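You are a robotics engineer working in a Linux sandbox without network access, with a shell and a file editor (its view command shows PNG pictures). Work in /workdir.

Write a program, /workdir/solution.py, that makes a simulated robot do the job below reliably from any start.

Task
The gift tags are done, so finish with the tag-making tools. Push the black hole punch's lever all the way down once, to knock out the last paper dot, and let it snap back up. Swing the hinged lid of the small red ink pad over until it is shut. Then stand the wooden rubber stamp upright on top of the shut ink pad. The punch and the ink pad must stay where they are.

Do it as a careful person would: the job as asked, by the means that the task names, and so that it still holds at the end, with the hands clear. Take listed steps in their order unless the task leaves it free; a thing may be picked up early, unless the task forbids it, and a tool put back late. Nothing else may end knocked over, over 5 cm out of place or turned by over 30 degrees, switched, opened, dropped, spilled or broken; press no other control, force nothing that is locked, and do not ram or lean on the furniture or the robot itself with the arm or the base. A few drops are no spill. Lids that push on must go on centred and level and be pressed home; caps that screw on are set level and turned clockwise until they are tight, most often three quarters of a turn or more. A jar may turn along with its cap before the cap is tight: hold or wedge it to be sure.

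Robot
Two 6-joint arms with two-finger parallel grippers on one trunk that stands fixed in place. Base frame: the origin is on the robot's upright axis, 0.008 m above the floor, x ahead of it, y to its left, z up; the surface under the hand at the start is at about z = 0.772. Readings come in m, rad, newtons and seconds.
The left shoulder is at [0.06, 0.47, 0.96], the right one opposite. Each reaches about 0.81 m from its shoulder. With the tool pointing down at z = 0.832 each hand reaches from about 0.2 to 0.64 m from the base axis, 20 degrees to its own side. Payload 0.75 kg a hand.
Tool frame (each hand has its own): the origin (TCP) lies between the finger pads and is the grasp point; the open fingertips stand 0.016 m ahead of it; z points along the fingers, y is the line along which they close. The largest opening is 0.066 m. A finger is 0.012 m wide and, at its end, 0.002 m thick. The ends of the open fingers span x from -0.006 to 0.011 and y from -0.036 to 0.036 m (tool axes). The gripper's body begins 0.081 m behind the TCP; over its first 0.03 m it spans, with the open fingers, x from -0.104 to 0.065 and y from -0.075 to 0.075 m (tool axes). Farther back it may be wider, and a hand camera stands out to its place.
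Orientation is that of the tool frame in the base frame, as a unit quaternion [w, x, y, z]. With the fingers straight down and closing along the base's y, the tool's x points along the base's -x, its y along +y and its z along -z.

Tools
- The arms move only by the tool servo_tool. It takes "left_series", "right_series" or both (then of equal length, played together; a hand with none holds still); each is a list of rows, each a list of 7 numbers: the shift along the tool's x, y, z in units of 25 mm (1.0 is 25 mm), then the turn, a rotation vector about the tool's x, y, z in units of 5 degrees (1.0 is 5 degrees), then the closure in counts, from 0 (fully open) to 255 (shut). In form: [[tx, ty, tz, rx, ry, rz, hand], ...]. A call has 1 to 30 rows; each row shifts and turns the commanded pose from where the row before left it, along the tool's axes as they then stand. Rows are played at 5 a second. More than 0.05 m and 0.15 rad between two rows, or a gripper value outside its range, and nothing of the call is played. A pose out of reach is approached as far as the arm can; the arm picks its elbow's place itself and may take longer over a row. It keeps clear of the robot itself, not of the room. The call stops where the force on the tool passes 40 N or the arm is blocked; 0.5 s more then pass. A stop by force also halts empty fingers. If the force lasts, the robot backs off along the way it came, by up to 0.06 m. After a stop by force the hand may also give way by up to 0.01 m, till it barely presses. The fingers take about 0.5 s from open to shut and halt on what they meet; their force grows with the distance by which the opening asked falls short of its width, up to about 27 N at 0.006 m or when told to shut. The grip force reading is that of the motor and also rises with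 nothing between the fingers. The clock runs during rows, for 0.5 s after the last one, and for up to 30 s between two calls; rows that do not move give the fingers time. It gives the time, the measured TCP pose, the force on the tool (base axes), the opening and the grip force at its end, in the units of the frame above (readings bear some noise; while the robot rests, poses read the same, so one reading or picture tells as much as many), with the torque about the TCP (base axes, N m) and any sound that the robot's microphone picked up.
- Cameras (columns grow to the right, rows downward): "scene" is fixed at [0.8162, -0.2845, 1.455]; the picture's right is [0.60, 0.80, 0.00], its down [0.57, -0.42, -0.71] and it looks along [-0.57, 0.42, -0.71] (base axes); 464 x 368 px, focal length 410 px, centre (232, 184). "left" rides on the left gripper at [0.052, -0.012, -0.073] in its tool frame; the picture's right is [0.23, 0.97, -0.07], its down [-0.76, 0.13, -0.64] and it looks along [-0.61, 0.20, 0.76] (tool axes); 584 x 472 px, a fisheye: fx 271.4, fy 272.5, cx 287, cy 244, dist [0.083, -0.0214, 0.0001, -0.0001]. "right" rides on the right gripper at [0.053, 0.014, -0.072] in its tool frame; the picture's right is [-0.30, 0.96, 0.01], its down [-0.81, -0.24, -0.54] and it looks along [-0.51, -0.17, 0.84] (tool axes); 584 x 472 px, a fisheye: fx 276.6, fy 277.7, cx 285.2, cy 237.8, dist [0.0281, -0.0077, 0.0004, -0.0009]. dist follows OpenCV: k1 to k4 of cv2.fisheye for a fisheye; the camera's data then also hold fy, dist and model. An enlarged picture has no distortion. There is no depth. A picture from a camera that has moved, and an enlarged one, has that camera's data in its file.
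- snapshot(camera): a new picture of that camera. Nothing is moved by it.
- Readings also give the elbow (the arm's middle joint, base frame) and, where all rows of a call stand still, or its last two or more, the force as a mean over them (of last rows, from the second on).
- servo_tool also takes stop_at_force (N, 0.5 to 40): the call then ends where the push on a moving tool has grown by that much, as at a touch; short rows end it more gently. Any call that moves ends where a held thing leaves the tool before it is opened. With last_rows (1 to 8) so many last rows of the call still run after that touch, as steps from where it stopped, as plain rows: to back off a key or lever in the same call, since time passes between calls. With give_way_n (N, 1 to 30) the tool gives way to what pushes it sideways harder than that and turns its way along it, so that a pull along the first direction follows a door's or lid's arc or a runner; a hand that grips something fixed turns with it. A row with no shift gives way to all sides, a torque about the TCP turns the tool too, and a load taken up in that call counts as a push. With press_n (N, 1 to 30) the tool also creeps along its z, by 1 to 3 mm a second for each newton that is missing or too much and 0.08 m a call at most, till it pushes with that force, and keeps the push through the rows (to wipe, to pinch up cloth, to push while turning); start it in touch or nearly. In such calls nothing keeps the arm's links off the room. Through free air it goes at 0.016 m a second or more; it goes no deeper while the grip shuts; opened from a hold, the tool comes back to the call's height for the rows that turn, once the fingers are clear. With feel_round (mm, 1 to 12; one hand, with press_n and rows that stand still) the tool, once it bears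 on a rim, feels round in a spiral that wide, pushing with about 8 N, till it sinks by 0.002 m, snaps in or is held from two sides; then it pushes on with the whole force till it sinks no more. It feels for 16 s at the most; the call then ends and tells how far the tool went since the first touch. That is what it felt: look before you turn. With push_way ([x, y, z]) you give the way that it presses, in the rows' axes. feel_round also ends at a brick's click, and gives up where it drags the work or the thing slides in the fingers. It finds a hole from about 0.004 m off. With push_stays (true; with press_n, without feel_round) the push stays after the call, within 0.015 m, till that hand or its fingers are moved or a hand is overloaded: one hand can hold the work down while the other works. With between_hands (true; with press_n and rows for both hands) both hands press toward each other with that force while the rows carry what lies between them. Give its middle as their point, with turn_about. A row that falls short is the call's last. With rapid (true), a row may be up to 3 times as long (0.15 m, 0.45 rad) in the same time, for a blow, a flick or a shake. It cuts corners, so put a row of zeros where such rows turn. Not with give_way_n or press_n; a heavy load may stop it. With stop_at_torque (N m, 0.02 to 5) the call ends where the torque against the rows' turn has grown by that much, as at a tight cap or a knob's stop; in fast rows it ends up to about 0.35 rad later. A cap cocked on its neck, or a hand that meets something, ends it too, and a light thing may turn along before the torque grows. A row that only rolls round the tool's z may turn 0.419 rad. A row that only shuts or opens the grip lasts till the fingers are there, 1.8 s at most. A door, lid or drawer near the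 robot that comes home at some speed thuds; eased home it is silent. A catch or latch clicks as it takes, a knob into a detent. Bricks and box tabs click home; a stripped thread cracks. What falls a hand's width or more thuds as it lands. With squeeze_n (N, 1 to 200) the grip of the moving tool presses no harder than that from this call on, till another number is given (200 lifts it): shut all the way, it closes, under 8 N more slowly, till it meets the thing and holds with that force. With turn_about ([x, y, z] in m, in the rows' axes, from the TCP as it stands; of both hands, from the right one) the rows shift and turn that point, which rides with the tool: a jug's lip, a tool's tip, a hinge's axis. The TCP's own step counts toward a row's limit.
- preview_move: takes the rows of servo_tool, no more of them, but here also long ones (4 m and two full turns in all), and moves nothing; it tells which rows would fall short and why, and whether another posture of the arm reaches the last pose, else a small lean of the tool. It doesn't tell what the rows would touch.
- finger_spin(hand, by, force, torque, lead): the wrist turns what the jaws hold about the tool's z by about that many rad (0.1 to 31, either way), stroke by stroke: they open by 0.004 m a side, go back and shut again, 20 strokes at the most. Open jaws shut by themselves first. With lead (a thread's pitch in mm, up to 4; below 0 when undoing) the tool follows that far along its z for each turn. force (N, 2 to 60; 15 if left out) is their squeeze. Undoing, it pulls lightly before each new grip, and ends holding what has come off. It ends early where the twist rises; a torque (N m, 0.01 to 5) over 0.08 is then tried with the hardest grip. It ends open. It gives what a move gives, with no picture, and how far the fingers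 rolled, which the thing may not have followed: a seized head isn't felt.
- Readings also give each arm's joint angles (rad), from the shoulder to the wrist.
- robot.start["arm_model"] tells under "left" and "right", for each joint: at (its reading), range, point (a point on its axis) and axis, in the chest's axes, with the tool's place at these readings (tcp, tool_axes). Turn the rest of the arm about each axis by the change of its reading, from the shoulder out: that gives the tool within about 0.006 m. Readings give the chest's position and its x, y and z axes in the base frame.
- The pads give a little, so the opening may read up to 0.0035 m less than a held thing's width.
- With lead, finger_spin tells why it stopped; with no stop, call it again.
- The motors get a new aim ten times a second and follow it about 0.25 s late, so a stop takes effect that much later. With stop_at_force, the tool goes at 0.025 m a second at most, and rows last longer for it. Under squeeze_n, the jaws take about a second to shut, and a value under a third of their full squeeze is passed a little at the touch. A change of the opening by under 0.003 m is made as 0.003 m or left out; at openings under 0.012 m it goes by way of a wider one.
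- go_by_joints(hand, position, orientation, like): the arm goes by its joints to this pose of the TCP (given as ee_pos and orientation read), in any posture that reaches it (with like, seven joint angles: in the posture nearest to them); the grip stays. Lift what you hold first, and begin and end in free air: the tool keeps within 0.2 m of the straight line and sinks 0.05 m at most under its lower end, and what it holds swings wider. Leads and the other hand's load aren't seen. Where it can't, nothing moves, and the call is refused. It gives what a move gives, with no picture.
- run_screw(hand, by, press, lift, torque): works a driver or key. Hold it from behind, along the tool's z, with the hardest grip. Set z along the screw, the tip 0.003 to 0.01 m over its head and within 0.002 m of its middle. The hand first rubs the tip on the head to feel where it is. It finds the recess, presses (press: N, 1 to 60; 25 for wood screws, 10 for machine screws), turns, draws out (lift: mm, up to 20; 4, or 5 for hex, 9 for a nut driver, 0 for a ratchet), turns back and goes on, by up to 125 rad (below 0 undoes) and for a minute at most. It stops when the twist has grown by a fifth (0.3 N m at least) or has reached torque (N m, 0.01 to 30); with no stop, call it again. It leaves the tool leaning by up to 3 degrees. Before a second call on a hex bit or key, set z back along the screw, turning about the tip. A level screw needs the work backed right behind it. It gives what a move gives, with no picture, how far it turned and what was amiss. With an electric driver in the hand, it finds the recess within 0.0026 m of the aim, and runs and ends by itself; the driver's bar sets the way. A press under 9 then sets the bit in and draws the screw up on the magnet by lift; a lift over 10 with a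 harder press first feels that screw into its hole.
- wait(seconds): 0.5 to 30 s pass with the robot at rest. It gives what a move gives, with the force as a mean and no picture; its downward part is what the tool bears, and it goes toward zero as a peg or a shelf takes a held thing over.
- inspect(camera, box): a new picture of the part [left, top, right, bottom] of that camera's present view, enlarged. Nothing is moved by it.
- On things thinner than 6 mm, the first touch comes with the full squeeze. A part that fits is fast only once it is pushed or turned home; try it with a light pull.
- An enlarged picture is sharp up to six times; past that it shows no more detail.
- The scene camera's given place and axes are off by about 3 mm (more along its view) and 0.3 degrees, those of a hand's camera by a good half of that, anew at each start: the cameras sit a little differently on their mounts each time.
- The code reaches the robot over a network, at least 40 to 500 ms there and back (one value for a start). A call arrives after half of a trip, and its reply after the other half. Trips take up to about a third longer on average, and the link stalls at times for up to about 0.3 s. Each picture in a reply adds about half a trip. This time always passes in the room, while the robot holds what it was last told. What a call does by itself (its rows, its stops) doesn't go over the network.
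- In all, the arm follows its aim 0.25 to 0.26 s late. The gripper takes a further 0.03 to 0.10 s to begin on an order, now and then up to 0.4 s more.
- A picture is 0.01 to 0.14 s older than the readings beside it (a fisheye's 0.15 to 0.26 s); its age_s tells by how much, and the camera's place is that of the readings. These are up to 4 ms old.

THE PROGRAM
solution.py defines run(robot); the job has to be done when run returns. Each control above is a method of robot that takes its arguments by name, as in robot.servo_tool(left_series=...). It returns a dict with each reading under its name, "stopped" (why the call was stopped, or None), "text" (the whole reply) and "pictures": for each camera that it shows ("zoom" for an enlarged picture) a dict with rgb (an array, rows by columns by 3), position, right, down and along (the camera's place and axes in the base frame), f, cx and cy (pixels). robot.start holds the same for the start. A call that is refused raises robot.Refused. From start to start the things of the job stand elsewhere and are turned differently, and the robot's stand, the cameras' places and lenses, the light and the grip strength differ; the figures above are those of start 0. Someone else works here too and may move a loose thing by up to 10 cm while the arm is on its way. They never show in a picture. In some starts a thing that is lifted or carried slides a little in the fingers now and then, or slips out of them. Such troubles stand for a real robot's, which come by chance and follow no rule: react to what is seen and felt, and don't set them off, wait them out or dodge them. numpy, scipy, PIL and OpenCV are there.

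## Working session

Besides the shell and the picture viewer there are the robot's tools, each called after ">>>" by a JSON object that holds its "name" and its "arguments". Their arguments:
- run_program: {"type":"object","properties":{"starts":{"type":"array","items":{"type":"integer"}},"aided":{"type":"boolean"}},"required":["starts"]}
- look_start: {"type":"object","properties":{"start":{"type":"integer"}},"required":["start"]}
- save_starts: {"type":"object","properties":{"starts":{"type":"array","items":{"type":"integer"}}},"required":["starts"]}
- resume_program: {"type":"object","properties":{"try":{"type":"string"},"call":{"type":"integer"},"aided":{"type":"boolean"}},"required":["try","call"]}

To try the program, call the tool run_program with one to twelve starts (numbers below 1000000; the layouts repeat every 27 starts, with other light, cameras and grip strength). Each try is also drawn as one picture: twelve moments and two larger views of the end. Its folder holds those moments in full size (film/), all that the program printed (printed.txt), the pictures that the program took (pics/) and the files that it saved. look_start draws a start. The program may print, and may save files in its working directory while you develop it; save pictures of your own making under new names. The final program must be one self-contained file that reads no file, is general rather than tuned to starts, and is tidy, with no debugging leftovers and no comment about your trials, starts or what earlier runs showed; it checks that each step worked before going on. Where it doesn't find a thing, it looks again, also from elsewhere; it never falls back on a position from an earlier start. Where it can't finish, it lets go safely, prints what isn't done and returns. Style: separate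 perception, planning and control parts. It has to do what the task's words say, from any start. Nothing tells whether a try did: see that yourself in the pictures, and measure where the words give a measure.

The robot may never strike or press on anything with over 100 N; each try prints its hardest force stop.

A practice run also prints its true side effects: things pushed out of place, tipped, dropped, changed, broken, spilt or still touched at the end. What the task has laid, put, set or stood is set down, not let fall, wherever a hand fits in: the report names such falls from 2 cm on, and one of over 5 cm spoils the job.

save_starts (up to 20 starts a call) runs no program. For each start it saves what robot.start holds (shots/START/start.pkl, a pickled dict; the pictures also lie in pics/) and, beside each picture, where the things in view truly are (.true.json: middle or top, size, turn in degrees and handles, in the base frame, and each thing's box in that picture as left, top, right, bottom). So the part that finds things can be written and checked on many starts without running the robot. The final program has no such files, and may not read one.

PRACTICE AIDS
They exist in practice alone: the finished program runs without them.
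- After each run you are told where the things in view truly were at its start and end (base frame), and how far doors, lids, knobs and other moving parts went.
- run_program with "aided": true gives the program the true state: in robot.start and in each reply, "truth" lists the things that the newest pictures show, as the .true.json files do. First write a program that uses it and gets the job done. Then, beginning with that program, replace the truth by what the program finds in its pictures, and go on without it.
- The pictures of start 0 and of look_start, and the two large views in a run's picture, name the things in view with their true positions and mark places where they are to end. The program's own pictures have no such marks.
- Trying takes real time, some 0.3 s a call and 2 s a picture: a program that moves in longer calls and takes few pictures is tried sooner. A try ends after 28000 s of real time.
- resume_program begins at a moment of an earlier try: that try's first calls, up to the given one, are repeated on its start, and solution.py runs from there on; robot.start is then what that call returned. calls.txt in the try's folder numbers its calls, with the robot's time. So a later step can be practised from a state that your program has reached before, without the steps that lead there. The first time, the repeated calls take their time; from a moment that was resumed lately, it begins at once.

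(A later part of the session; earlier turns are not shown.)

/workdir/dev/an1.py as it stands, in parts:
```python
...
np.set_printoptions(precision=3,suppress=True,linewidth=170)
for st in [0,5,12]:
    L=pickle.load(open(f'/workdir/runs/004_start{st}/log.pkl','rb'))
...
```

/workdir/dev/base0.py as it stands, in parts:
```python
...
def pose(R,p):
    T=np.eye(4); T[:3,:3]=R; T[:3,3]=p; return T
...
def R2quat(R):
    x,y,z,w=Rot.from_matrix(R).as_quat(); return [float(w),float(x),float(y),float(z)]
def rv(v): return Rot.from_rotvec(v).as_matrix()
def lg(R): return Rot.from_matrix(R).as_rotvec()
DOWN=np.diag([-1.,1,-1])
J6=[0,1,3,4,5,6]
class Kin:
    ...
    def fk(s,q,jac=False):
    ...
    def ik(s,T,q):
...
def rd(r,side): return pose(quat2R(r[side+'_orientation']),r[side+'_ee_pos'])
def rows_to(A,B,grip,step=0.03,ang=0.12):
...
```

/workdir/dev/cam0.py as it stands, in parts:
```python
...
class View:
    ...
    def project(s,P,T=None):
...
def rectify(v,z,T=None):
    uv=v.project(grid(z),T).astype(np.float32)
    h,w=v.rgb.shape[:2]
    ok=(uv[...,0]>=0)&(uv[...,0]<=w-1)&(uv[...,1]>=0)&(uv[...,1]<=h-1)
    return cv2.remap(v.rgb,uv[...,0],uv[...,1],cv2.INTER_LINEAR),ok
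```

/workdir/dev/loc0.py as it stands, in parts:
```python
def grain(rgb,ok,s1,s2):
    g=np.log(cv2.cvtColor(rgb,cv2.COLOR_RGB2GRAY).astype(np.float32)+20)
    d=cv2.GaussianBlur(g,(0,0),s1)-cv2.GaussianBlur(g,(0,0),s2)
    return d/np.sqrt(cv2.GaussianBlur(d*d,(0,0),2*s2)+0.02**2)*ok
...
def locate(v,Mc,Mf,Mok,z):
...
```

```bash
cd /workdir; cat > dev/an4.py <<'E'
for f in ['base0','cam0','loc0']: exec(open(f'/workdir/dev/{f}.py').read())
np.set_printoptions(precision=2,suppress=True,linewidth=190)
out=pickle.load(open('/workdir/dev/loc.pkl','rb'))
def sk(p): return np.array([[0,-p[2],p[1]],[p[2],0,-p[0]],[-p[1],p[0],0]])
for (st,sd),l in out.items():
    L=pickle.load(open(f'/workdir/shots/{st}/start.pkl','rb')); K=Kin(L,sd)
    B={k:[] for k in ['off','grav','back','G','X']};Y=[]
    for q,Tr,Tt,n,r in l:
        if n<60: continue
        F,J,P,A=K.fk(q,True); R=Tr[:3,:3]; p=Tr[:3,3]
        Y.append(np.r_[Tt[:3,3]-p,lg(Tt[:3,:3]@R.T)])
        masses=[(1,(P[1]+P[2])/2,0.8),(2,(P[2]+P[3])/2,0.32),(3,(P[3]+P[4])/2,0.41),(4,P[5],0.12),(5,p-0.09*R[:,2]-0.01*R[:,0],0.7)]
        tau=np.array([sum(np.cross(c-P[j],[0,0,-9.81*m])@A[j] for k,c,m in masses if k>=j) for j in range(6)])
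        B['off'].append(J);B['grav'].append(J*tau);B['back'].append(J*np.tanh(tau/0.05))
        B['G'].append(np.block([[np.eye(3),-sk(p-[.45,0,.8])],[np.zeros((3,3)),np.eye(3)]]));B['X'].append(np.block([[R,0*R],[0*R,R]]))
    W=np.array([1,1,1,.2,.2,.2])/0.0005; Y=np.array(Y)
    pri=dict(off=[.03]*6,grav=[.03]*6,back=[.01]*6,G=[.005]*6,X=[.002]*3+[.003]*3)
    for use in (['off','G','X'],['off','grav','G','X'],['off','grav','back','G','X']):
        A=np.concatenate([np.array(B[k]) for k in use],2); s=np.concatenate([pri[k] for k in use])
        Aw=(A*W[None,:,None]).reshape(-1,len(s)); x=np.linalg.solve(Aw.T@Aw+np.diag(1/s**2),Aw.T@(Y*W).ravel())
        res=Y-A@x
        print(st,sd,len(use),'res',res.std(0)*1e3)
    for i,k in enumerate(use): print('   ',k,x[6*i:6*i+6]*1e3,end='')
    print('\n    mean err',Y.mean(0)*1e3)
E
python3 dev/an4.py
```

```text
0 left 3 res [1.2  0.5  1.12 2.35 2.16 0.69]
0 left 4 res [1.05 0.45 1.05 2.41 2.59 0.65]
0 left 5 res [1.04 0.44 1.05 2.34 2.63 0.54]
    off [ 2.15 16.37 -5.63  2.49 39.9  -4.09]    grav [ 0.   -0.59 -4.44 -3.28 -7.88 -3.33]    back [ 0.    1.82 -0.63  0.14  2.41 -2.15]    G [-0.59 -1.01  1.4  -0.59  5.77  0.49]    X [-0.26 -0.65 -0.37  4.15 -2.11  0.03]
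    mean err [ -2.66  -1.06   0.53  14.77  21.73 -11.19]
0 right 3 res [0.2  0.17 0.19 0.68 1.31 0.66]
0 right 4 res [0.2  0.18 0.18 0.64 1.26 0.69]
0 right 5 res [0.2  0.17 0.18 0.61 1.26 0.67]
    off [ -2.5    2.4   -7.12   8.45  13.42 -26.74]    grav [ 0.    0.08  0.4  -2.02 -2.78  0.09]    back [ 0.    0.27 -0.79  0.46  0.3   0.58]    G [-3.06 -6.95  0.18  2.36  0.47  1.28]    X [-2.11 -0.58  1.37  0.18 -0.84 -0.28]
    mean err [-2.09 -8.02 -0.97  0.44 12.69 21.4 ]
5 left 3 res [0.27 0.4  0.35 0.8  1.18 1.3 ]
5 left 4 res [0.23 0.36 0.3  0.84 1.41 1.11]
5 left 5 res [0.24 0.35 0.3  0.9  1.37 1.1 ]
    off [ 10.71   5.8   -4.49 -36.07   5.62 -90.84]    grav [ 0.   -0.49 -0.1  -1.1   0.48 -2.03]    back [ 0.    0.64 -0.5  -0.74 -0.29  1.  ]    G [ 2.3  -7.47 -2.84 -0.45 -1.91  1.5 ]    X [-1.22 -0.82 -1.36  0.49 -0.27  0.9 ]
    mean err [  3.97  -6.86  -2.13   8.8  -20.11 -95.48]
5 right 3 res [0.29 0.43 0.25 1.24 1.52 0.81]
5 right 4 res [0.26 0.4  0.22 1.16 0.99 0.98]
5 right 5 res [0.26 0.38 0.23 1.14 0.96 0.9 ]
    off [  1.13 -11.93  -2.09  -8.95  18.62  -1.31]    grav [  0.     0.48  -0.82 -12.55  -5.01  -0.04]    back [ 0.   -1.33 -0.23  1.52  0.54  0.15]    G [ 2.24 -4.01 -7.05  1.94  9.06  2.61]    X [-1.65  2.3  -0.71  1.27 -0.   -0.02]
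    mean err [ 4.79 -4.79  0.56 -6.82  4.6   6.58]
12 left 3 res [0.27 0.34 0.32 0.95 1.94 0.67]
12 left 4 res [0.27 0.35 0.31 0.88 1.77 0.75]
12 left 5 res [0.27 0.35 0.31 0.89 1.73 0.8 ]
    off [-4.14 -6.9  -0.53 16.63 -5.82 -5.21]    grav [ 0.   -0.18 -0.23 -3.15 -1.49  0.15]    back [ 0.   -0.77 -0.06  0.2   0.19  0.82]    G [-4.01 -4.56 -3.06 -0.75 11.96  3.81]    X [-0.23  0.75 -2.37  2.37  0.78  0.02]
    mean err [ -1.71  -5.5    4.17 -22.9   10.99   8.02]
12 right 3 res [0.39 0.38 0.61 1.08 2.61 1.34]
12 right 4 res [0.38 0.37 0.6  1.22 2.56 1.36]
12 right 5 res [0.38 0.37 0.6  1.2  2.5  1.34]
    off [-11.97   0.66  -5.48  41.16  -4.91  25.74]    grav [ 0.   -0.23  0.91  3.18  3.69  1.32]    back [ 0.    0.07 -0.61 -0.28 -1.23 -0.15]    G [-3.05 -7.92  1.78  5.23  3.2   1.29]    X [0.22 1.67 0.04 1.21 1.23 0.25]
    mean err [ -2.76  -7.83   0.47  46.4   20.43 -48.67]
```

```bash
cd /workdir; cat dev/base0.py - > solution.py <<'E'
def run(robot):
    s=robot.start; log={'start':s,'mos':[],'mv':[],'shape':[]}
    rng=np.random.default_rng(int(s['left_ee_pos'][0]*1e4))
    cmd={}
    for side,sg in(('left',1),('right',-1)):
        T=pose(DOWN,[0.28,0.42*sg,1.05])
        r=robot.go_by_joints(hand=side,position=list(T[:3,3]),orientation=R2quat(DOWN)); cmd[side]=T
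        log['mv'].append((side,T,r,None))
    for j in range(3):
        for i in range(3):
            log['mos'].append(robot.inspect(camera='scene',box=[i*154,j*122,i*154+156,j*122+124])['pictures']['zoom'])
    for side,sg in(('left',1),('right',-1)):
        K=Kin(s,side)
        for k in range(12):
            while True:
                q=rng.uniform([.4,.2,.7,-.7,.4,-.7],[1.1,1.1,1.9,.7,1.8,2.3]); T=K.fk(q)
                if 0.93<T[2,3]<0.97 and T[2,2]<-0.75 and 0.33<T[0,3]<0.56: break
            for m in range(5):
                if m: T=K.fk(q+rng.normal(0,[.03,.02,.02,.04,.04,.04]))
                r=robot.servo_tool(**{side+'_series':rows_to(cmd[side],T,0)+[[0]*7]*2}); cmd[side]=T
                p=robot.snapshot(camera=side)['pictures'][side] if m==0 else None
                log['mv'].append((side,T,r,p))
        if side=='left':
            cam=s['pictures']['scene']; c=np.array([.4,.15,1.0])
            d=cam['position']-c; az=np.arctan2(d[1],d[0])
            z=cam['along']@-d; u=cam['cx']+cam['f']*(cam['right']@-d)/z; v=cam['cy']+cam['f']*(cam['down']@-d)/z
            d/=np.linalg.norm(d)
            zt=np.array([0,0,-1.])+d[2]*d; zt/=np.linalg.norm(zt)
            for a in(0,np.pi/2,-np.pi/2):
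                R=np.array([-d,np.cross(zt,-d),zt]).T@rv([0,0,a])
                try: r=robot.go_by_joints(hand=side,position=list(c+0.07*zt),orientation=R2quat(R))
                except robot.Refused as e: print(e); continue
                r=robot.wait(seconds=1)
                h=cam['f']*0.125/z
                log['shape'].append((r,robot.snapshot(camera=side)['pictures'][side],robot.inspect(camera='scene',box=[int(max(0,u-h)),int(max(0,v-h)),int(min(464,u+h)),int(min(368,v+h))])['pictures']['zoom']))
        T=pose(DOWN,[0.28,0.42*sg,1.05])
        r=robot.go_by_joints(hand=side,position=list(T[:3,3]),orientation=R2quat(DOWN)); cmd[side]=T
        log['mv'].append((side,T,r,None))
    pickle.dump(log,open('log.pkl','wb'))
E
```

```text
(no output)
```

>>> {"name": "run_program", "arguments": {"starts": [13,22,9], "aided": true}}

```text
start 13: the program ran to its end; ended at 210 s after 169 calls; force stops 0; side effects: none; picture: runs/005_start13/film.png
truly, at the start (base frame, m): hole punch lever middle [0.442, 0.128, 0.839], turned to -0.0 degrees (shut 0.0, open 16.0); ink pad lid middle [0.461, 0.022, 0.795], turned to -0.0 degrees (shut 0.0, open 180.0); rubber stamp middle [0.398, -0.274, 0.823], turned 19.0 degrees; red ink pad middle [0.444, -0.032, 0.792], turned -17.0 degrees; hole punch middle [0.452, 0.125, 0.802], turned -108.0 degrees; fox card middle [0.578, -0.214, 0.785], turned 169.0 degrees; paper hat cutout middle [0.589, -0.079, 0.785], turned 70.0 degrees; greeting card middle [0.583, 0.173, 0.784], turned -78.0 degrees; frosted paper sprig middle [0.636, -0.156, 0.784], turned 51.0 degrees; plywood sledge shape middle [0.634, -0.064, 0.787], turned 76.0 degrees; foam tape roll middle [0.615, 0.001, 0.789], turned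 -84.0 degrees; paper deer cutout middle [0.661, -0.172, 0.785], turned 29.0 degrees; paper poinsettia middle [0.637, -0.061, 0.784], turned 69.0 degrees; paper baubles cutout middle [0.653, -0.097, 0.785], turned -125.0 degrees; paper poinsettia middle [0.652, -0.044, 0.785], turned -9.0 degrees; paper snowball cutout middle [0.67, -0.083, 0.785], turned 18.0 degrees
truly, at the end (base frame, m): hole punch lever middle [0.442, 0.128, 0.839], turned to -0.0 degrees (shut 0.0, open 16.0); ink pad lid middle [0.461, 0.022, 0.795], turned to -0.0 degrees (shut 0.0, open 180.0); rubber stamp middle [0.398, -0.274, 0.823], turned 19.0 degrees; red ink pad middle [0.444, -0.032, 0.792], turned -17.0 degrees; patterned paper sheet middle [0.579, 0.345, 0.785], its own corners [[0.512, 0.408, 0.785], [0.516, 0.278, 0.784], [0.646, 0.282, 0.784], [0.642, 0.412, 0.784]], 100% lying open; hole punch middle [0.452, 0.125, 0.802], turned -108.0 degrees; fox card middle [0.578, -0.214, 0.785], turned 169.0 degrees
truly, parts that move: hole punch lever turns from 0 (shut) to 16 (open) degrees: -0 at the start, -0 to -0 on the way, -0 at the end; ink pad lid turns from 0 (shut) to 180 (open) degrees: -0 at the start, -0 to -0 on the way, -0 at the end

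start 22: the program ran to its end; ended at 234 s after 169 calls; force stops 0; side effects: none; picture: runs/005_start22/film.png
truly, at the start (base frame, m): hole punch lever middle [0.437, 0.126, 0.839], turned to -0.0 degrees (shut 0.0, open 16.0); ink pad lid middle [0.435, -0.119, 0.792], turned to -0.0 degrees (shut 0.0, open 180.0); rubber stamp middle [0.446, -0.221, 0.821], turned -129.0 degrees; red ink pad middle [0.449, -0.064, 0.79], turned 165.0 degrees; hole punch middle [0.446, 0.122, 0.8], turned -115.0 degrees; fox card middle [0.554, -0.151, 0.782], turned -100.0 degrees; paper hat cutout middle [0.563, -0.09, 0.783], turned 69.0 degrees; frosted paper sprig middle [0.598, -0.171, 0.782], turned 43.0 degrees; paper deer cutout middle [0.62, -0.19, 0.783], turned 21.0 degrees; paper baubles cutout middle [0.623, -0.115, 0.783], turned -133.0 degrees; plywood sledge shape middle [0.609, -0.08, 0.784], turned 67.0 degrees; greeting card middle [0.591, 0.171, 0.782], turned -86.0 degrees; paper poinsettia middle [0.612, -0.077, 0.782], turned 60.0 degrees; foam tape roll middle [0.599, -0.012, 0.786], turned -92.0 degrees; paper snowball cutout middle [0.642, -0.104, 0.782], turned 9.0 degrees; paper poinsettia middle [0.629, -0.062, 0.782], turned -17.0 degrees
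truly, at the end (base frame, m): hole punch lever middle [0.437, 0.126, 0.839], turned to -0.0 degrees (shut 0.0, open 16.0); ink pad lid middle [0.435, -0.119, 0.792], turned to -0.0 degrees (shut 0.0, open 180.0); rubber stamp middle [0.446, -0.221, 0.821], turned -129.0 degrees; red ink pad middle [0.449, -0.064, 0.79], turned 165.0 degrees; clear wrapper middle [0.568, -0.499, 0.787], its own corners [[0.534, -0.494, 0.782], [0.541, -0.518, 0.782], [0.601, -0.497, 0.782], [0.597, -0.483, 0.782]], 72% lying open; hole punch middle [0.446, 0.122, 0.8], turned -115.0 degrees; patterned paper sheet middle [0.614, 0.333, 0.782], its own corners [[0.556, 0.405, 0.782], [0.542, 0.275, 0.782], [0.671, 0.261, 0.782], [0.685, 0.391, 0.782]], 100% lying open; fine paintbrush middle [0.631, -0.523, 0.785], turned 21.0 degrees
truly, parts that move: hole punch lever turns from 0 (shut) to 16 (open) degrees: -0 at the start, -0 to -0 on the way, -0 at the end; ink pad lid turns from 0 (shut) to 180 (open) degrees: -0 at the start, -0 to -0 on the way, -0 at the end

start 9: the program ran to its end; ended at 238 s after 169 calls; force stops 0; side effects: none; picture: runs/005_start9/film.png
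truly, at the start (base frame, m): hole punch lever middle [0.424, 0.156, 0.843], turned to -0.0 degrees (shut 0.0, open 16.0); ink pad lid middle [0.46, 0.021, 0.796], turned to -0.0 degrees (shut 0.0, open 180.0); rubber stamp middle [0.344, -0.276, 0.825], turned 22.0 degrees; red ink pad middle [0.47, -0.035, 0.794], turned 10.0 degrees; fox card middle [0.549, -0.203, 0.786], turned -75.0 degrees; hole punch middle [0.43, 0.148, 0.805], turned -145.0 degrees; paper hat cutout middle [0.566, -0.081, 0.787], turned 47.0 degrees; frosted paper sprig middle [0.605, -0.156, 0.786], turned 45.0 degrees; paper deer cutout middle [0.627, -0.174, 0.787], turned 23.0 degrees; paper baubles cutout middle [0.628, -0.1, 0.787], turned -131.0 degrees; plywood sledge shape middle [0.613, -0.064, 0.788], turned 69.0 degrees; paper poinsettia middle [0.616, -0.061, 0.786], turned 62.0 degrees; foam tape roll middle [0.602, 0.003, 0.79], turned -91.0 degrees; paper poinsettia middle [0.633, -0.046, 0.786], turned -15.0 degrees; small paper poinsettia middle [0.656, -0.088, 0.787], turned 87.0 degrees; paper poinsettia middle [0.647, -0.068, 0.786], turned -2.0 degrees
truly, at the end (base frame, m): hole punch lever middle [0.424, 0.156, 0.843], turned to -0.0 degrees (shut 0.0, open 16.0); ink pad lid middle [0.46, 0.021, 0.796], turned to -0.0 degrees (shut 0.0, open 180.0); rubber stamp middle [0.344, -0.276, 0.825], turned 22.0 degrees; red ink pad middle [0.47, -0.035, 0.794], turned 10.0 degrees; clear wrapper middle [0.584, -0.485, 0.791], its own corners [[0.55, -0.48, 0.786], [0.557, -0.504, 0.786], [0.616, -0.482, 0.786], [0.612, -0.467, 0.786]], 72% lying open; hole punch middle [0.43, 0.148, 0.805], turned -145.0 degrees; patterned paper sheet middle [0.606, 0.348, 0.786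], its own corners [[0.547, 0.418, 0.786], [0.536, 0.289, 0.786], [0.666, 0.278, 0.786], [0.677, 0.408, 0.786]], 100% lying open; fox card middle [0.549, -0.203, 0.786], turned -75.0 degrees; fine paintbrush middle [0.647, -0.507, 0.789], turned 22.0 degrees
truly, parts that move: hole punch lever turns from 0 (shut) to 16 (open) degrees: -0 at the start, -0 to -0 on the way, -0 at the end; ink pad lid turns from 0 (shut) to 180 (open) degrees: -0 at the start, -0 to -0 on the way, -0 at the end
```

```bash
cd /workdir; sed -i 's/\[0,5,12\]/[13,22,9]/; s/004_/005_/; s/st==0/st==13/; $d' dev/an1.py; python3 dev/an1.py | grep -v "fk err"
```

```text
  pos [ 161.972   89.437 -137.964 -298.3    214.251 -114.238] [ 215.945  181.482  371.004  705.208  536.037 1155.14 ]
  neg [ 200.431  104.615  -78.28  -250.521  281.79  -737.968] [ 187.537  178.606  314.057  671.07   516.879 1284.581]
  k [ 0.662  1.849 -0.289  0.186  0.65  -0.001] res [1.365 1.836 4.11  0.391 2.729 0.075]
[[ -6.399 -19.51    4.741  -0.213  -3.667  -6.394   0.      0.      0.      0.      0.      0.   ]
 [  0.929  -0.321 -16.046   0.994   6.542   5.725   0.228   0.85   -0.547  -0.211   0.077   1.614]
 [  1.185  -5.887 -10.489   1.913  -2.544   0.245   0.024   0.003  -0.009   0.06   -0.048   0.023]
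 [ -5.657 -23.865  -0.186  -1.762   8.464  -3.662  -0.037   0.     -0.001  -0.004   0.001  -0.057]
 [  4.695 -23.513   5.945  -6.974   4.065   8.605   0.008   0.001   0.014  -0.022   0.08    0.084]
 [  2.342  -3.645 -14.265  -1.585  -1.513  -2.723   0.05    0.015  -0.03   -0.016  -0.002  -0.002]
 [  2.572  -8.976 -10.681   7.238  -6.605   7.382   0.09    0.253  -0.451   0.795  -0.263   0.145]
 [  0.458 -13.124 -13.178   7.31    4.012   5.703   0.     -0.001  -0.001   0.008   0.001   0.038]
 [ -2.329 -12.312  -8.535   1.856  -5.841  -2.665  -0.001   0.003  -0.031  -0.073  -0.008  -0.053]
 [  3.189  -5.956  -2.236   6.926   1.239  -2.619   0.052   0.      0.054   0.034   0.007  -0.011]
 [ -2.623  -7.774 -12.848   6.768   0.399   4.682  -0.074   0.011  -0.019   0.126   0.018   0.047]
 [  3.456 -40.23    6.074  -7.534  -9.527  10.045   0.166  -0.447   0.788  -0.743  -0.83    0.151]]
  pos [ 2.395 -6.633  1.446  3.083  2.611  2.743] [1.267 2.669 4.574 4.21  3.659 2.534]
  neg [ -2.572 -36.085 -11.604  -4.814  -5.619  -2.638] [1.393 9.302 4.984 3.703 3.237 3.808]
  k [ -74.83   -21.719 -291.594  -36.281  -81.941   -3.659] res [1.092 1.879 2.76  0.331 2.802 0.045]
  pos [ 0.335 -9.529  3.662  3.536  0.355  2.902] [  3.227 255.537 431.659 291.516 161.487 439.462]
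  neg [ -2.605 -43.574 -10.153  -0.566  -5.714  -4.242] [  6.275 183.315 394.919 269.034  95.968 555.684]
  k [-8.091  0.172  0.433 -0.03  -1.277 -0.006] res [1.075 2.005 4.155 0.394 2.975 0.054]
  pos [ 2.43  -3.676 -3.535  4.001  6.855  3.774] [1.919 2.724 6.115 4.816 4.914 5.294]
  neg [ -2.377 -40.431 -14.252  -2.354  -2.279  -1.922] [ 1.845 14.207  4.744  4.561  6.531  3.425]
  k [ -54.632  -37.264 -174.488  -12.332    3.957   -2.26 ] res [0.708 1.438 2.487 0.277 2.214 0.065]
  pos [ 3.477 -7.528  1.155  3.915  1.663  4.239] [ 1.77  12.521  6.344  4.582  3.507  4.74 ]
  neg [ -3.065 -38.426 -11.327  -1.676  -7.479  -2.594] [1.95  8.01  6.972 4.076 5.823 4.897]
  k [ -75.539  -26.253 -254.271  -37.931  -78.56    -0.207] res [1.044 1.541 2.703 0.369 2.511 0.057]
  pos [ 2.612 -3.238  2.043  2.159  3.295  4.654] [1.932 2.777 5.499 3.646 4.53  2.787]
  neg [ -2.99  -40.483 -11.845  -4.562  -6.673  -0.316] [ 1.469 13.891  5.681  3.316  5.022  4.152]
  k [ -30.648  -30.392 -331.627  -18.807  -52.667   -1.919] res [0.938 1.89  2.506 0.409 2.775 0.052]
```

```bash
cd /workdir; cat > dev/an5.py <<'E'
exec(open('/workdir/dev/base0.py').read())
np.set_printoptions(precision=2,suppress=True,linewidth=170)
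D=[]
for st in [13,22,9]:
    L=pickle.load(open(f'/workdir/runs/005_start{st}/log.pkl','rb'))
    for side in ['left','right']:
        K=Kin(L['start'],side); prev=None;rows=[]
        for sd,T,r,p in L['mv']:
            if sd!=side: continue
            q=np.array(r[side+'_joint angles'])[J6]
            F,J,P,A=K.fk(q,True); M=rd(r,side);R=M[:3,:3];p=M[:3,3]
            qm=K.ik(M,q); qc=K.ik(T,q)
            if np.abs(qc-qm).max()>0.1:
                print(st,side,len(rows),prev,q,r['stopped'],[l for l in r['text'].split('\n') if not l.startswith(('left_','right_','chest','t:'))]);break
            masses=[(1,(P[1]+P[2])/2,0.8),(2,(P[2]+P[3])/2,0.32),(3,(P[3]+P[4])/2,0.41),(4,P[5],0.12),(5,p-0.09*R[:,2]-0.01*R[:,0],0.7)]
            tau=np.array([sum(np.cross(c-P[j],[0,0,-9.81*m])@A[j] for k,c,m in masses if k>=j) for j in range(6)])
            f=r.get(side+'_mean force',r[side+'_force'])
            rows.append((qc-qm,J.T@np.r_[f,r[side+'_torque']],qm-(qm if prev is None else prev),tau,np.r_[f,r[side+'_torque']])); prev=qm
        D.append(np.array(rows))
im=np.full((600,1500,3),255,np.uint8)
cols=[(0,0,255),(0,150,0),(255,0,0),(0,150,200),(200,0,200),(0,0,0)]
Al=np.concatenate(D)
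for j in range(6):
    for row,ix in enumerate([3,1]):
        xs=Al[:,ix,j];ys=Al[:,0,j]
        print(j,['grav','tau'][row],round(xs.min(),2),round(xs.max(),2),'E',round(ys.min()*1e3,1),round(ys.max()*1e3,1))
        for d,c in zip(D,cols):
            for r in d:
                x=int(j*250+10+230*(r[ix,j]-xs.min())/(np.ptp(xs)+1e-9));y=int(row*300+290-280*(r[0,j]-ys.min())/np.ptp(ys))
                cv2.circle(im,(x,y),3,c,-1 if r[2,j]>0 else 1)
        cv2.rectangle(im,(j*250,row*300),(j*250+250,row*300+300),(0,0,0))
cv2.imwrite('/workdir/v/a.png',im)
E
python3 dev/an5.py
```

```text
13 left 16 [ 0.75  0.25  1.79 -0.06  0.5   2.25] [0.77 0.28 1.75 0.   0.51 3.05] None ['left hand out of reach, approached as far as the arm can: row 8 (row 8: joint 6 at its end (1 is at the shoulder); short by 0.004 m and 0.105 rad)', "left joints allow a turn about the tool's z of: [6.109, 0.0]"]
22 left 56 [0.58 0.79 0.91 0.63 1.49 1.84] [0.55 1.09 0.27 0.38 2.07 1.46] None ['left hand out of reach, approached as far as the arm can: row 6 (row 6: the arm is stretched; short by 0.014 m and 0.105 rad)', "left joints allow a turn about the tool's z of: [4.538, -1.571]"]
0 grav 0.0 0.0 E -7.6 6.3
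0 tau -2.92 3.6 E -7.6 6.3
1 grav 2.47 8.76 E -58.3 2.7
1 tau -3.54 5.14 E -58.3 2.7
2 grav 2.89 4.28 E -27.2 16.1
2 tau -6.57 7.61 E -27.2 16.1
3 grav -0.58 0.57 E -13.5 13.5
3 tau -1.14 0.99 E -13.5 13.5
4 grav -0.47 0.66 E -18.2 13.4
4 tau -5.78 5.97 E -18.2 13.4
5 grav -0.05 0.05 E -16.8 15.0
5 tau -0.15 0.2 E -16.8 15.0
```

View /workdir/v/a.png

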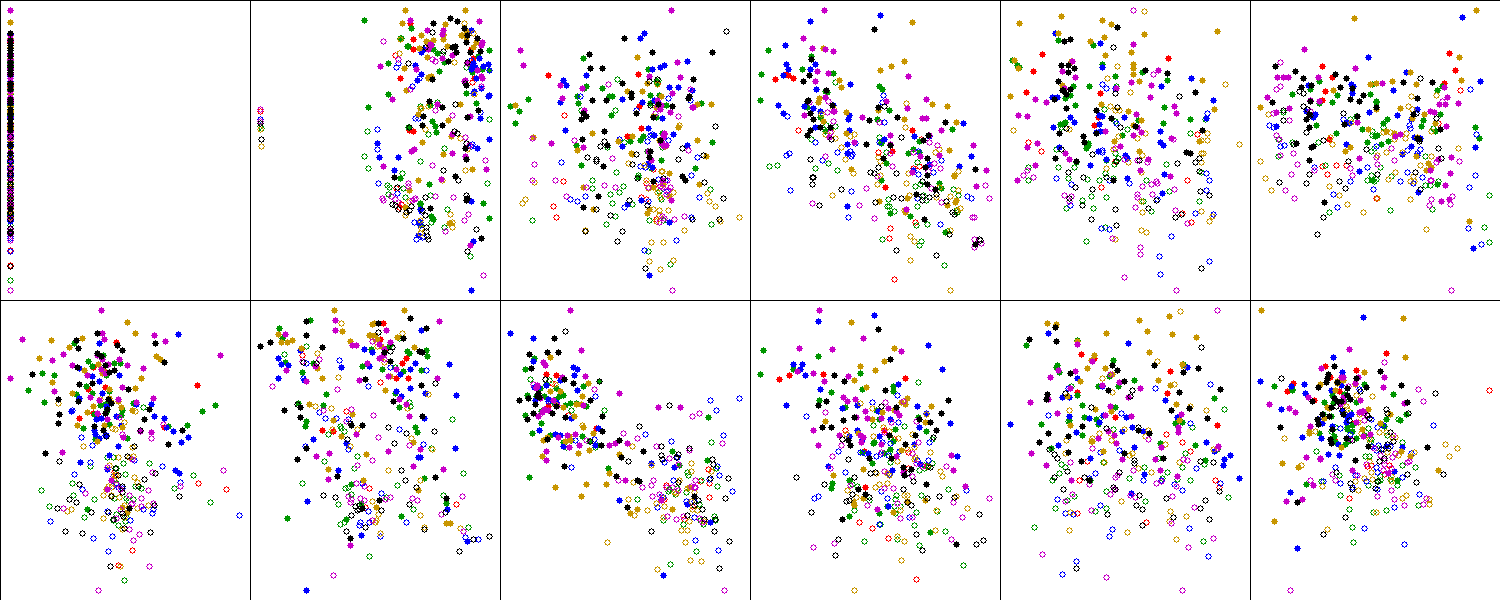

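```bash
cd /workdir; cat > dev/an6.py <<'E'
for f in ['base0','cam0','loc0']: exec(open(f'/workdir/dev/{f}.py').read())
ims=[]
for st,z in [(13,.784),(22,.782),(9,.786)]:
    L=pickle.load(open(f'/workdir/runs/005_start{st}/log.pkl','rb'))
    M=np.zeros((NX,NY,3),np.uint8);Mok=np.zeros((NX,NY),bool)
    for p in L['mos']:
        im,ok=rectify(View(p),z); M[ok]=im[ok];Mok|=ok
    Mc,Mf=grain(M,Mok,1.5,6),grain(M,Mok,1,4)
    for r,p,zm in L['shape']:
        v=View(p); res=locate(v,Mc,Mf,Mok,z); Tr=rd(r,'left')
        Tt=res[0]@np.linalg.inv(v.T)@Tr if res else Tr
        V=View(zm); S=1.6
        im=cv2.resize((255*(V.rgb[:,:,::-1]/255.)**0.6).astype(np.uint8),None,fx=S,fy=S,interpolation=cv2.INTER_CUBIC)
        d=Tt[:3,:3].T@(V.T[:3,3]-Tt[:3,3]); ax=1 if abs(d[0])>abs(d[1]) else 0
        print(st,res and res[1],d.round(2))
        def px(a,zz):
            P=np.zeros(3);P[ax]=a;P[2]=zz
            if ax==0: P[1]=0.034*np.sign(d[1])
            return tuple(int(round(x)) for x in (V.project(Tt[:3,:3]@P+Tt[:3,3])+.5)*S-.5)
        for a in np.arange(-.1,.101,.02):
            for zz in np.arange(-.18,.021,.02): cv2.circle(im,px(a,zz),2,(0,0,255) if abs(a)<1e-6 or abs(zz)<1e-6 else (0,255,0),-1)
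        cv2.putText(im,'+'+'xy'[ax],px(.08,.03),0,.7,(0,255,255),2)
        ims.append(im[:,70:-70])
while len(ims)%3: ims.append(ims[0]*0)
cv2.imwrite('/workdir/v/a.png',np.vstack([np.hstack(ims[i:i+3]) for i in range(0,min(6,len(ims)),3)]))
E
python3 dev/an6.py
```

```text
13 263 [-0.82 -0.01 -0.11]
13 223 [-0.    0.82 -0.11]
13 311 [ 0.   -0.82 -0.11]
22 134 [-0.71  0.07 -0.07]
22 158 [ 0.07  0.71 -0.07]
22 125 [-0.08 -0.71 -0.07]
9 178 [-0.79  0.01 -0.09]
9 186 [ 0.01  0.79 -0.09]
9 228 [-0.01 -0.79 -0.09]
```

View /workdir/v/a.png

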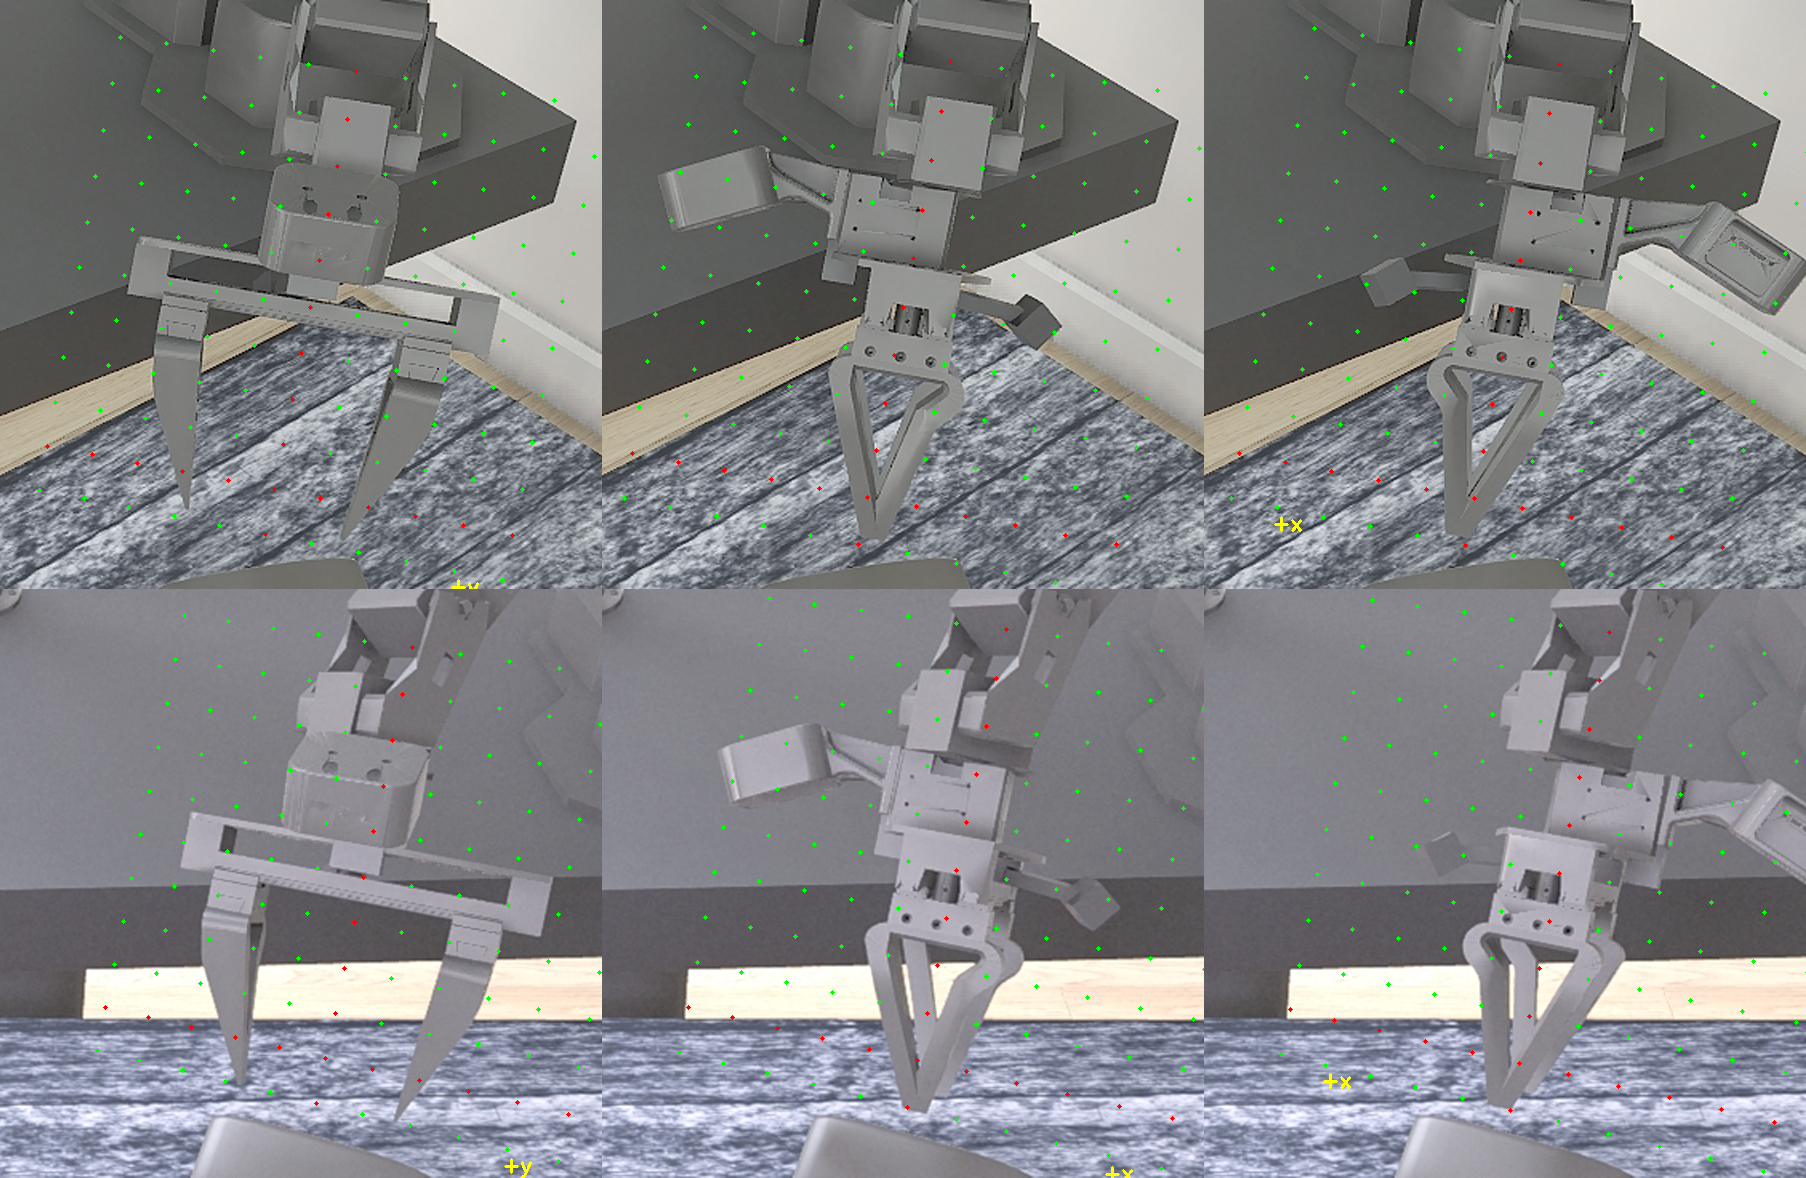

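```bash
cd /workdir; cat > dev/an7.py <<'E'
for f in ['base0','cam0','loc0']: exec(open(f'/workdir/dev/{f}.py').read())
np.set_printoptions(precision=3,suppress=True,linewidth=170)
ims=[]
for run in ['004_start0','004_start5','005_start13']:
    L=pickle.load(open(f'/workdir/runs/{run}/log.pkl','rb'))
    for side in ['left','right']:
        ps=[(r,p) for sd,T,r,p in L['mv'] if p is not None and sd==side]
        im=np.mean([p['rgb'] for r,p in ps],0); v=View(ps[0][1]); T=np.linalg.inv(rd(ps[0][0],side))@v.T
        for sg in(-1,1):
            P=np.array([[x,sg*y,z] for x in(-.001,.008) for y,z in((.033,.016),(.035,.016))]+[[x,sg*.033,0] for x in (-.006,.011)])
            uv=v.project(P,T); c=uv.mean(0).astype(int)+[0,15]; h=40;S=5
            cr=cv2.resize(np.clip(im[c[1]-h:c[1]+h,c[0]-h:c[0]+h,::-1]*2,0,255).astype(np.uint8),None,fx=S,fy=S,interpolation=cv2.INTER_CUBIC)
            for u in uv: cv2.circle(cr,tuple(((u-c+h+.5)*S).astype(int)),3,(0,0,255),-1)
            ims.append(cr)
cv2.imwrite('/workdir/v/a.png',np.vstack([np.hstack(ims[i:i+4]) for i in range(0,12,4)]))
C=[];H={'left':[],'right':[]}
for s in range(40):
    d=pickle.load(open(f'/workdir/shots/{s}/start.pkl','rb')); C.append(d['pictures']['scene']['position'])
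    for side in H:
        T=np.linalg.inv(rd(d,side))@View(d['pictures'][side]).T; H[side].append(np.r_[T[:3,3],T[:3,2],d['pictures'][side]['f']])
C=np.array(C);print(C[C[:,0]<0.7])
for side in H: print(np.min(H[side],0),np.max(H[side],0))
d=pickle.load(open(f'/workdir/shots/2/start.pkl','rb')); v=View(d['pictures']['scene'])
for uv in [(51,160),(351,206),(350,154)]:
    ray=v.T[:3,:3]@[(uv[0]-v.cx)/v.fx,(uv[1]-v.cy)/v.fy,1]; print(v.T[:3,3]+ray*(0.833-v.T[2,3])/ray[2])
E
python3 dev/an7.py
```

```text
[[ 0.586 -0.44   1.371]
 [ 0.685  0.988  1.436]
 [-0.093  0.414  1.462]
 [ 0.329 -0.593  1.45 ]
 [ 0.393 -0.639  1.331]
 [ 0.3   -0.667  1.403]
 [ 0.673 -0.423  1.427]]
[  0.043  -0.018  -0.075  -0.647   0.07    0.75  265.7  ] [  0.058  -0.007  -0.069  -0.497   0.225   0.85  304.8  ]
[  0.045   0.006  -0.076  -0.635  -0.216   0.751 257.6  ] [  0.057   0.019  -0.069  -0.505  -0.077   0.848 312.6  ]
[ 0.146 -0.605  0.833]
[0.181 0.606 0.833]
[-0.233  0.617  0.833]
```

View /workdir/v/a.png

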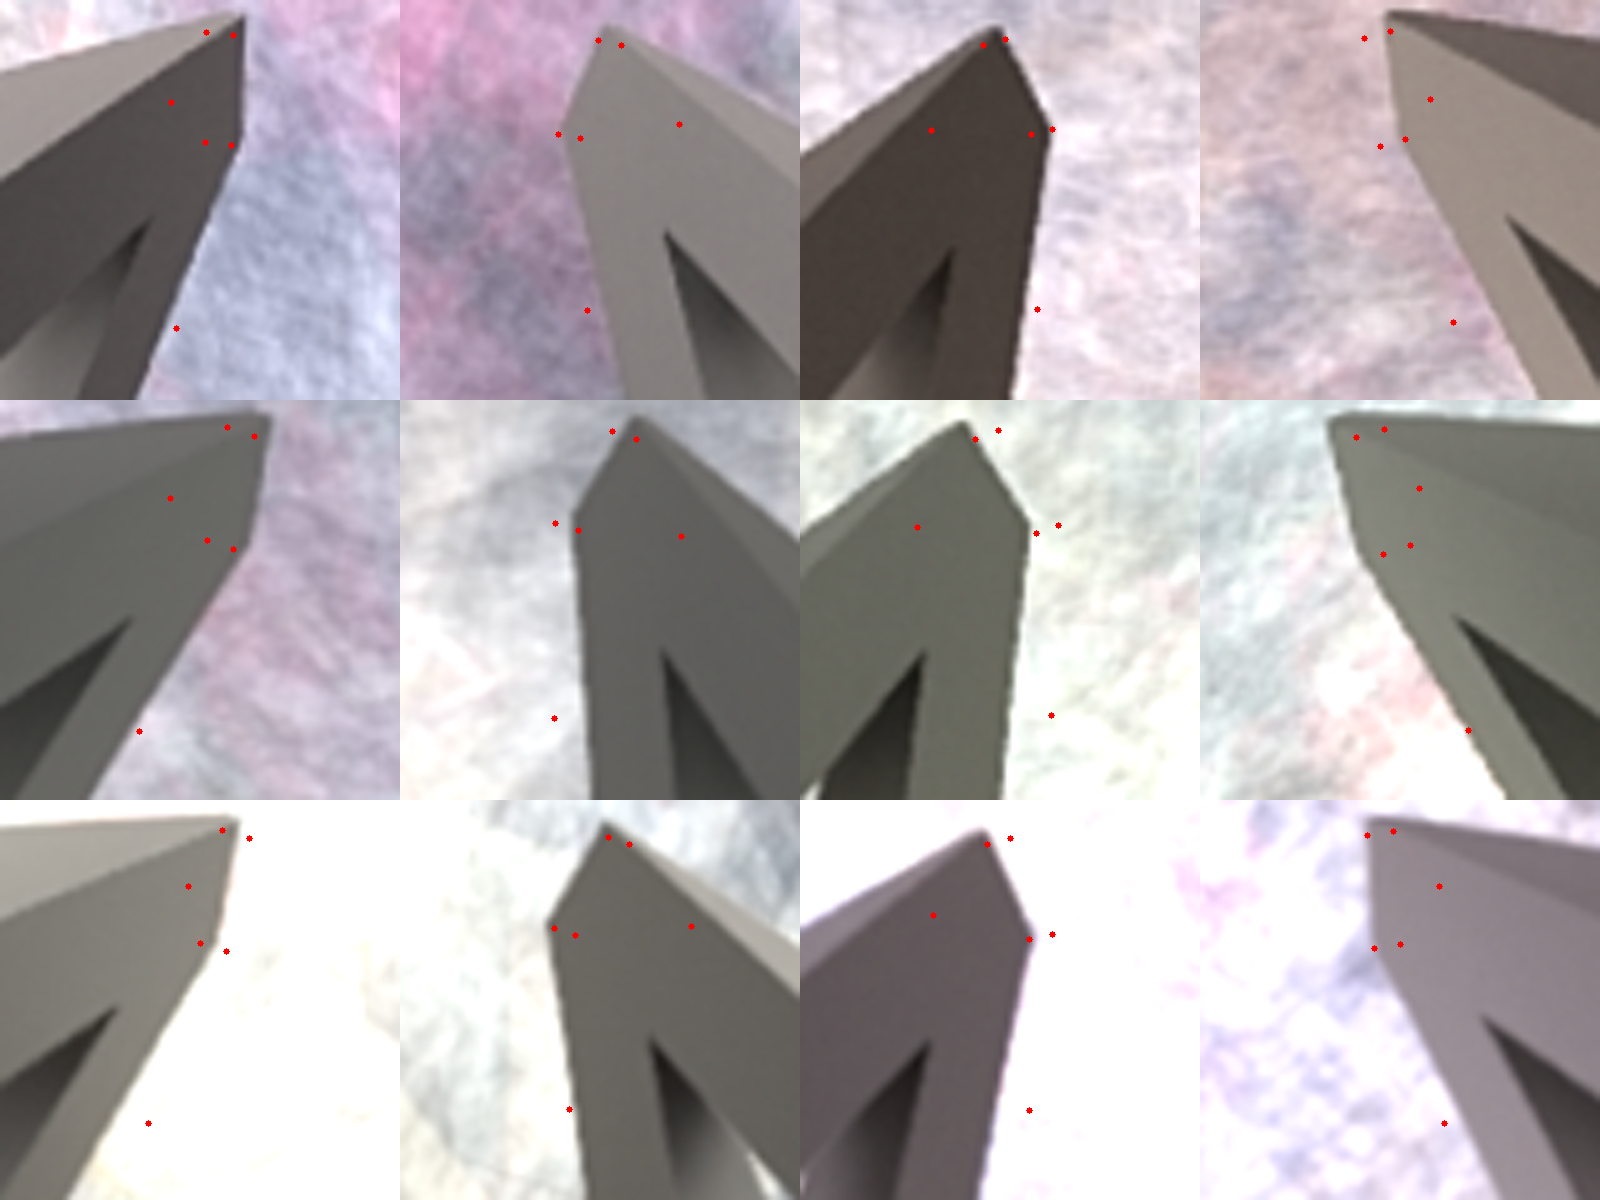

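```bash
mkdir -p /workdir/src; cd /workdir; cat > src/00_geometry.py <<'E'
"""Press the hole punch, shut the ink pad, and stand the rubber stamp on it.

The scene camera gives a map of the table's grain. Every picture of a hand camera
is matched against that map, which tells where the hand truly is. The things are
found by fitting simple solids to the pictures, moves are planned in joint space
round those solids, and each step is checked by camera before the next one.
"""
import itertools
from functools import cached_property

import cv2
import numpy as np
from scipy.optimize import least_squares
from scipy.spatial import ConvexHull
from scipy.spatial.transform import Rotation

# ======================================================================================
# Geometry
# ======================================================================================

SIDES = {"left": 1.0, "right": -1.0}
UP = np.array([0.0, 0.0, 1.0])
FINGERS_DOWN = np.diag([-1.0, 1.0, -1.0])


class Trouble(Exception):
    """A step cannot go on the way it was planned."""


def turn(vector):
    """The rotation matrix of a rotation vector."""
    return cv2.Rodrigues(np.array(vector, float))[0]


def turn_vector(matrix):
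    return Rotation.from_matrix(matrix).as_rotvec()


def frame(rotation, position):
    pose = np.eye(4)
    pose[:3, :3] = rotation
    pose[:3, 3] = position
    return pose


def inverse(pose):
    return frame(pose[:3, :3].T, -pose[:3, :3].T @ pose[:3, 3])


def carry(pose, points):
    """Points given in the axes of a pose, in the axes that the pose is given in."""
    return np.asarray(points) @ pose[:3, :3].T + pose[:3, 3]


def shifted(pose, shift):
    return frame(pose[:3, :3], pose[:3, 3] + shift)


def nudged(pose, twist):
    """The pose shifted by twist[:3] and turned about its own origin by twist[3:]."""
    return frame(turn(twist[3:]) @ pose[:3, :3], pose[:3, 3] + twist[:3])


def twist_between(first, second):
    return np.r_[second[:3, 3] - first[:3, 3], turn_vector(second[:3, :3] @ first[:3, :3].T)]


def level(angle):
    """The level unit vector at this angle from the base's x."""
    return np.array([np.cos(angle), np.sin(angle), 0.0])


def bearing(vector):
    return np.arctan2(vector[1], vector[0])


def wrapped(angle, period=2 * np.pi):
    return (angle + period / 2) % period - period / 2


def tool_axes(heading, lean, roll=0.0):
    """Fingers that point down, tipped by lean towards heading and rolled about their length."""
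    return turn(heading * UP) @ turn([0, -lean, 0]) @ FINGERS_DOWN @ turn([0, 0, roll])


def tool_at(axes, own_point, place):
    """The tool pose with these axes that has one of the tool's own points at this place."""
    return frame(axes, place - axes @ own_point)


def block(xs, ys, zs):
    return np.array(list(itertools.product(xs, ys, zs)), float)


def climb(score, start, steps, halvings):
    """Pattern search for the parameters with the highest score."""
    best, steps = np.array(start, float), np.array(steps, float)
    top = score(best)
    for _ in range(halvings + 1):
        for _ in range(12):
            before = best
            for step in np.diag(steps)[steps > 0]:
                for trial in (best + step, best - step):
                    value = score(trial)
                    if value > top:
                        best, top = trial, value
                        break
            if best is before:
                break
            value = score(2 * best - before)
            if value > top:
                best, top = 2 * best - before, value
        steps = steps / 2
    return best, top


E
cat > dev/fing.py <<'E'
for f in ['base0','cam0','loc0']: exec(open(f'/workdir/dev/{f}.py').read())
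exec(open('/workdir/src/00_geometry.py').read())
np.set_printoptions(precision=2,suppress=True,linewidth=170)
data=[]
for s in range(40):
    d=pickle.load(open(f'/workdir/shots/{s}/start.pkl','rb'))
    for side in SIDES:
        v=View(d['pictures'][side]); T=np.linalg.inv(rd(d,side))@v.T
        g=np.log(cv2.GaussianBlur(v.rgb.astype(np.float32).mean(2),(0,0),0.6)+15)
        data.append((v,T,g))
def outline(p):
    a1,a2,b,c,d1,d2,yt,yo=p/1000
    P=[]
    for sg in(1,-1):
        C=np.array([[a1,a2,-.015],[b,yo,.016],[b,yt,.016],[c,yt,.016],[d1,d2,-.02]])*[1,sg,1]
        for i,n in((0,25),(2,20),(3,25)):
            A,B=(C[i],C[i+1])[::sg]
            t=np.linspace(.04,.96,n)[:,None]; P.append(np.stack([A+(B-A)*t,A+(B-A)*(t+.01)],1))
    return np.concatenate(P)
def score(dat,P,shifts,w=1.2):
    v,T,g=dat
    uv=v.project(P,T); t=uv[:,1]-uv[:,0]; n=np.c_[t[:,1],-t[:,0]]/np.linalg.norm(t,axis=1)[:,None]
    uv=v.project(P[None,:,0]-shifts[:,None],T)
    s=lambda o: cv2.remap(g,(uv+o*n).astype(np.float32),None,cv2.INTER_LINEAR)
    return np.tanh((s(-w)-s(w))/0.5).mean(1)
p=np.array([17,50,9,-1,-8,35,33,33.5])
G=block(*[np.arange(-5,5.1,.5)/1000]*3)
sh=np.zeros((80,3))
for it in range(5):
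    P=outline(p)
    for i,d in enumerate(data):
        if it<3: sh[i]=G[np.argmax(score(d,P,G,2.5 if it else 4))]
        sh[i]=climb(lambda x:score(d,P,x[None])[0],sh[i],[.0004]*3,2)[0]
    sc=np.array([score(d,P,s[None])[0] for d,s in zip(data,sh)])
    print(it,p,sh.mean(0)*1e3,sh.std(0)*1e3,np.percentile(sc,[0,10,50,90]))
    def tot(p,w):
        P=outline(p); return sum(score(d,P,s[None],w)[0] for d,s in zip(data,sh))
    p=climb(lambda p:tot(p,4 if it<2 else 1.2),p,[1,1,.5,.5,1,1,.3,.3],2)[0]
print(p,np.abs(sh).max(0)*1e3,sh[::2].mean(0)*1e3,sh[1::2].mean(0)*1e3)
E
time python3 dev/fing.py
```

```text
0 [17.  50.   9.  -1.  -8.  35.  33.  33.5] [1.49 0.09 0.4 ] [1.67 1.46 2.56] [0.28 0.34 0.43 0.52]
1 [15.   51.75  9.12  0.   -8.75 35.   33.37 36.65] [ 1.72  0.16 -0.97] [1.52 1.25 2.05] [0.32 0.43 0.56 0.67]
2 [ 14.    54.     8.62  -1.75 -15.25  38.    33.97  36.8 ] [ 1.59  0.15 -1.97] [1.63 1.39 1.95] [0.37 0.46 0.59 0.68]
3 [ 14.    53.25   8.62  -1.   -15.25  38.    33.82  37.4 ] [ 1.58  0.15 -1.94] [1.63 1.37 1.94] [0.39 0.47 0.6  0.7 ]
4 [ 14.    53.25   8.62  -1.   -15.25  38.    33.82  37.4 ] [ 1.58  0.15 -1.94] [1.63 1.37 1.94] [0.39 0.47 0.6  0.7 ]
[ 14.    53.25   8.62  -1.   -15.25  38.    33.82  37.4 ] [5.1 3.3 6.6] [ 1.78 -0.43 -2.  ] [ 1.39  0.73 -1.89]
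real	0m22.535s
user	0m21.205s
sys	0m2.655s
```

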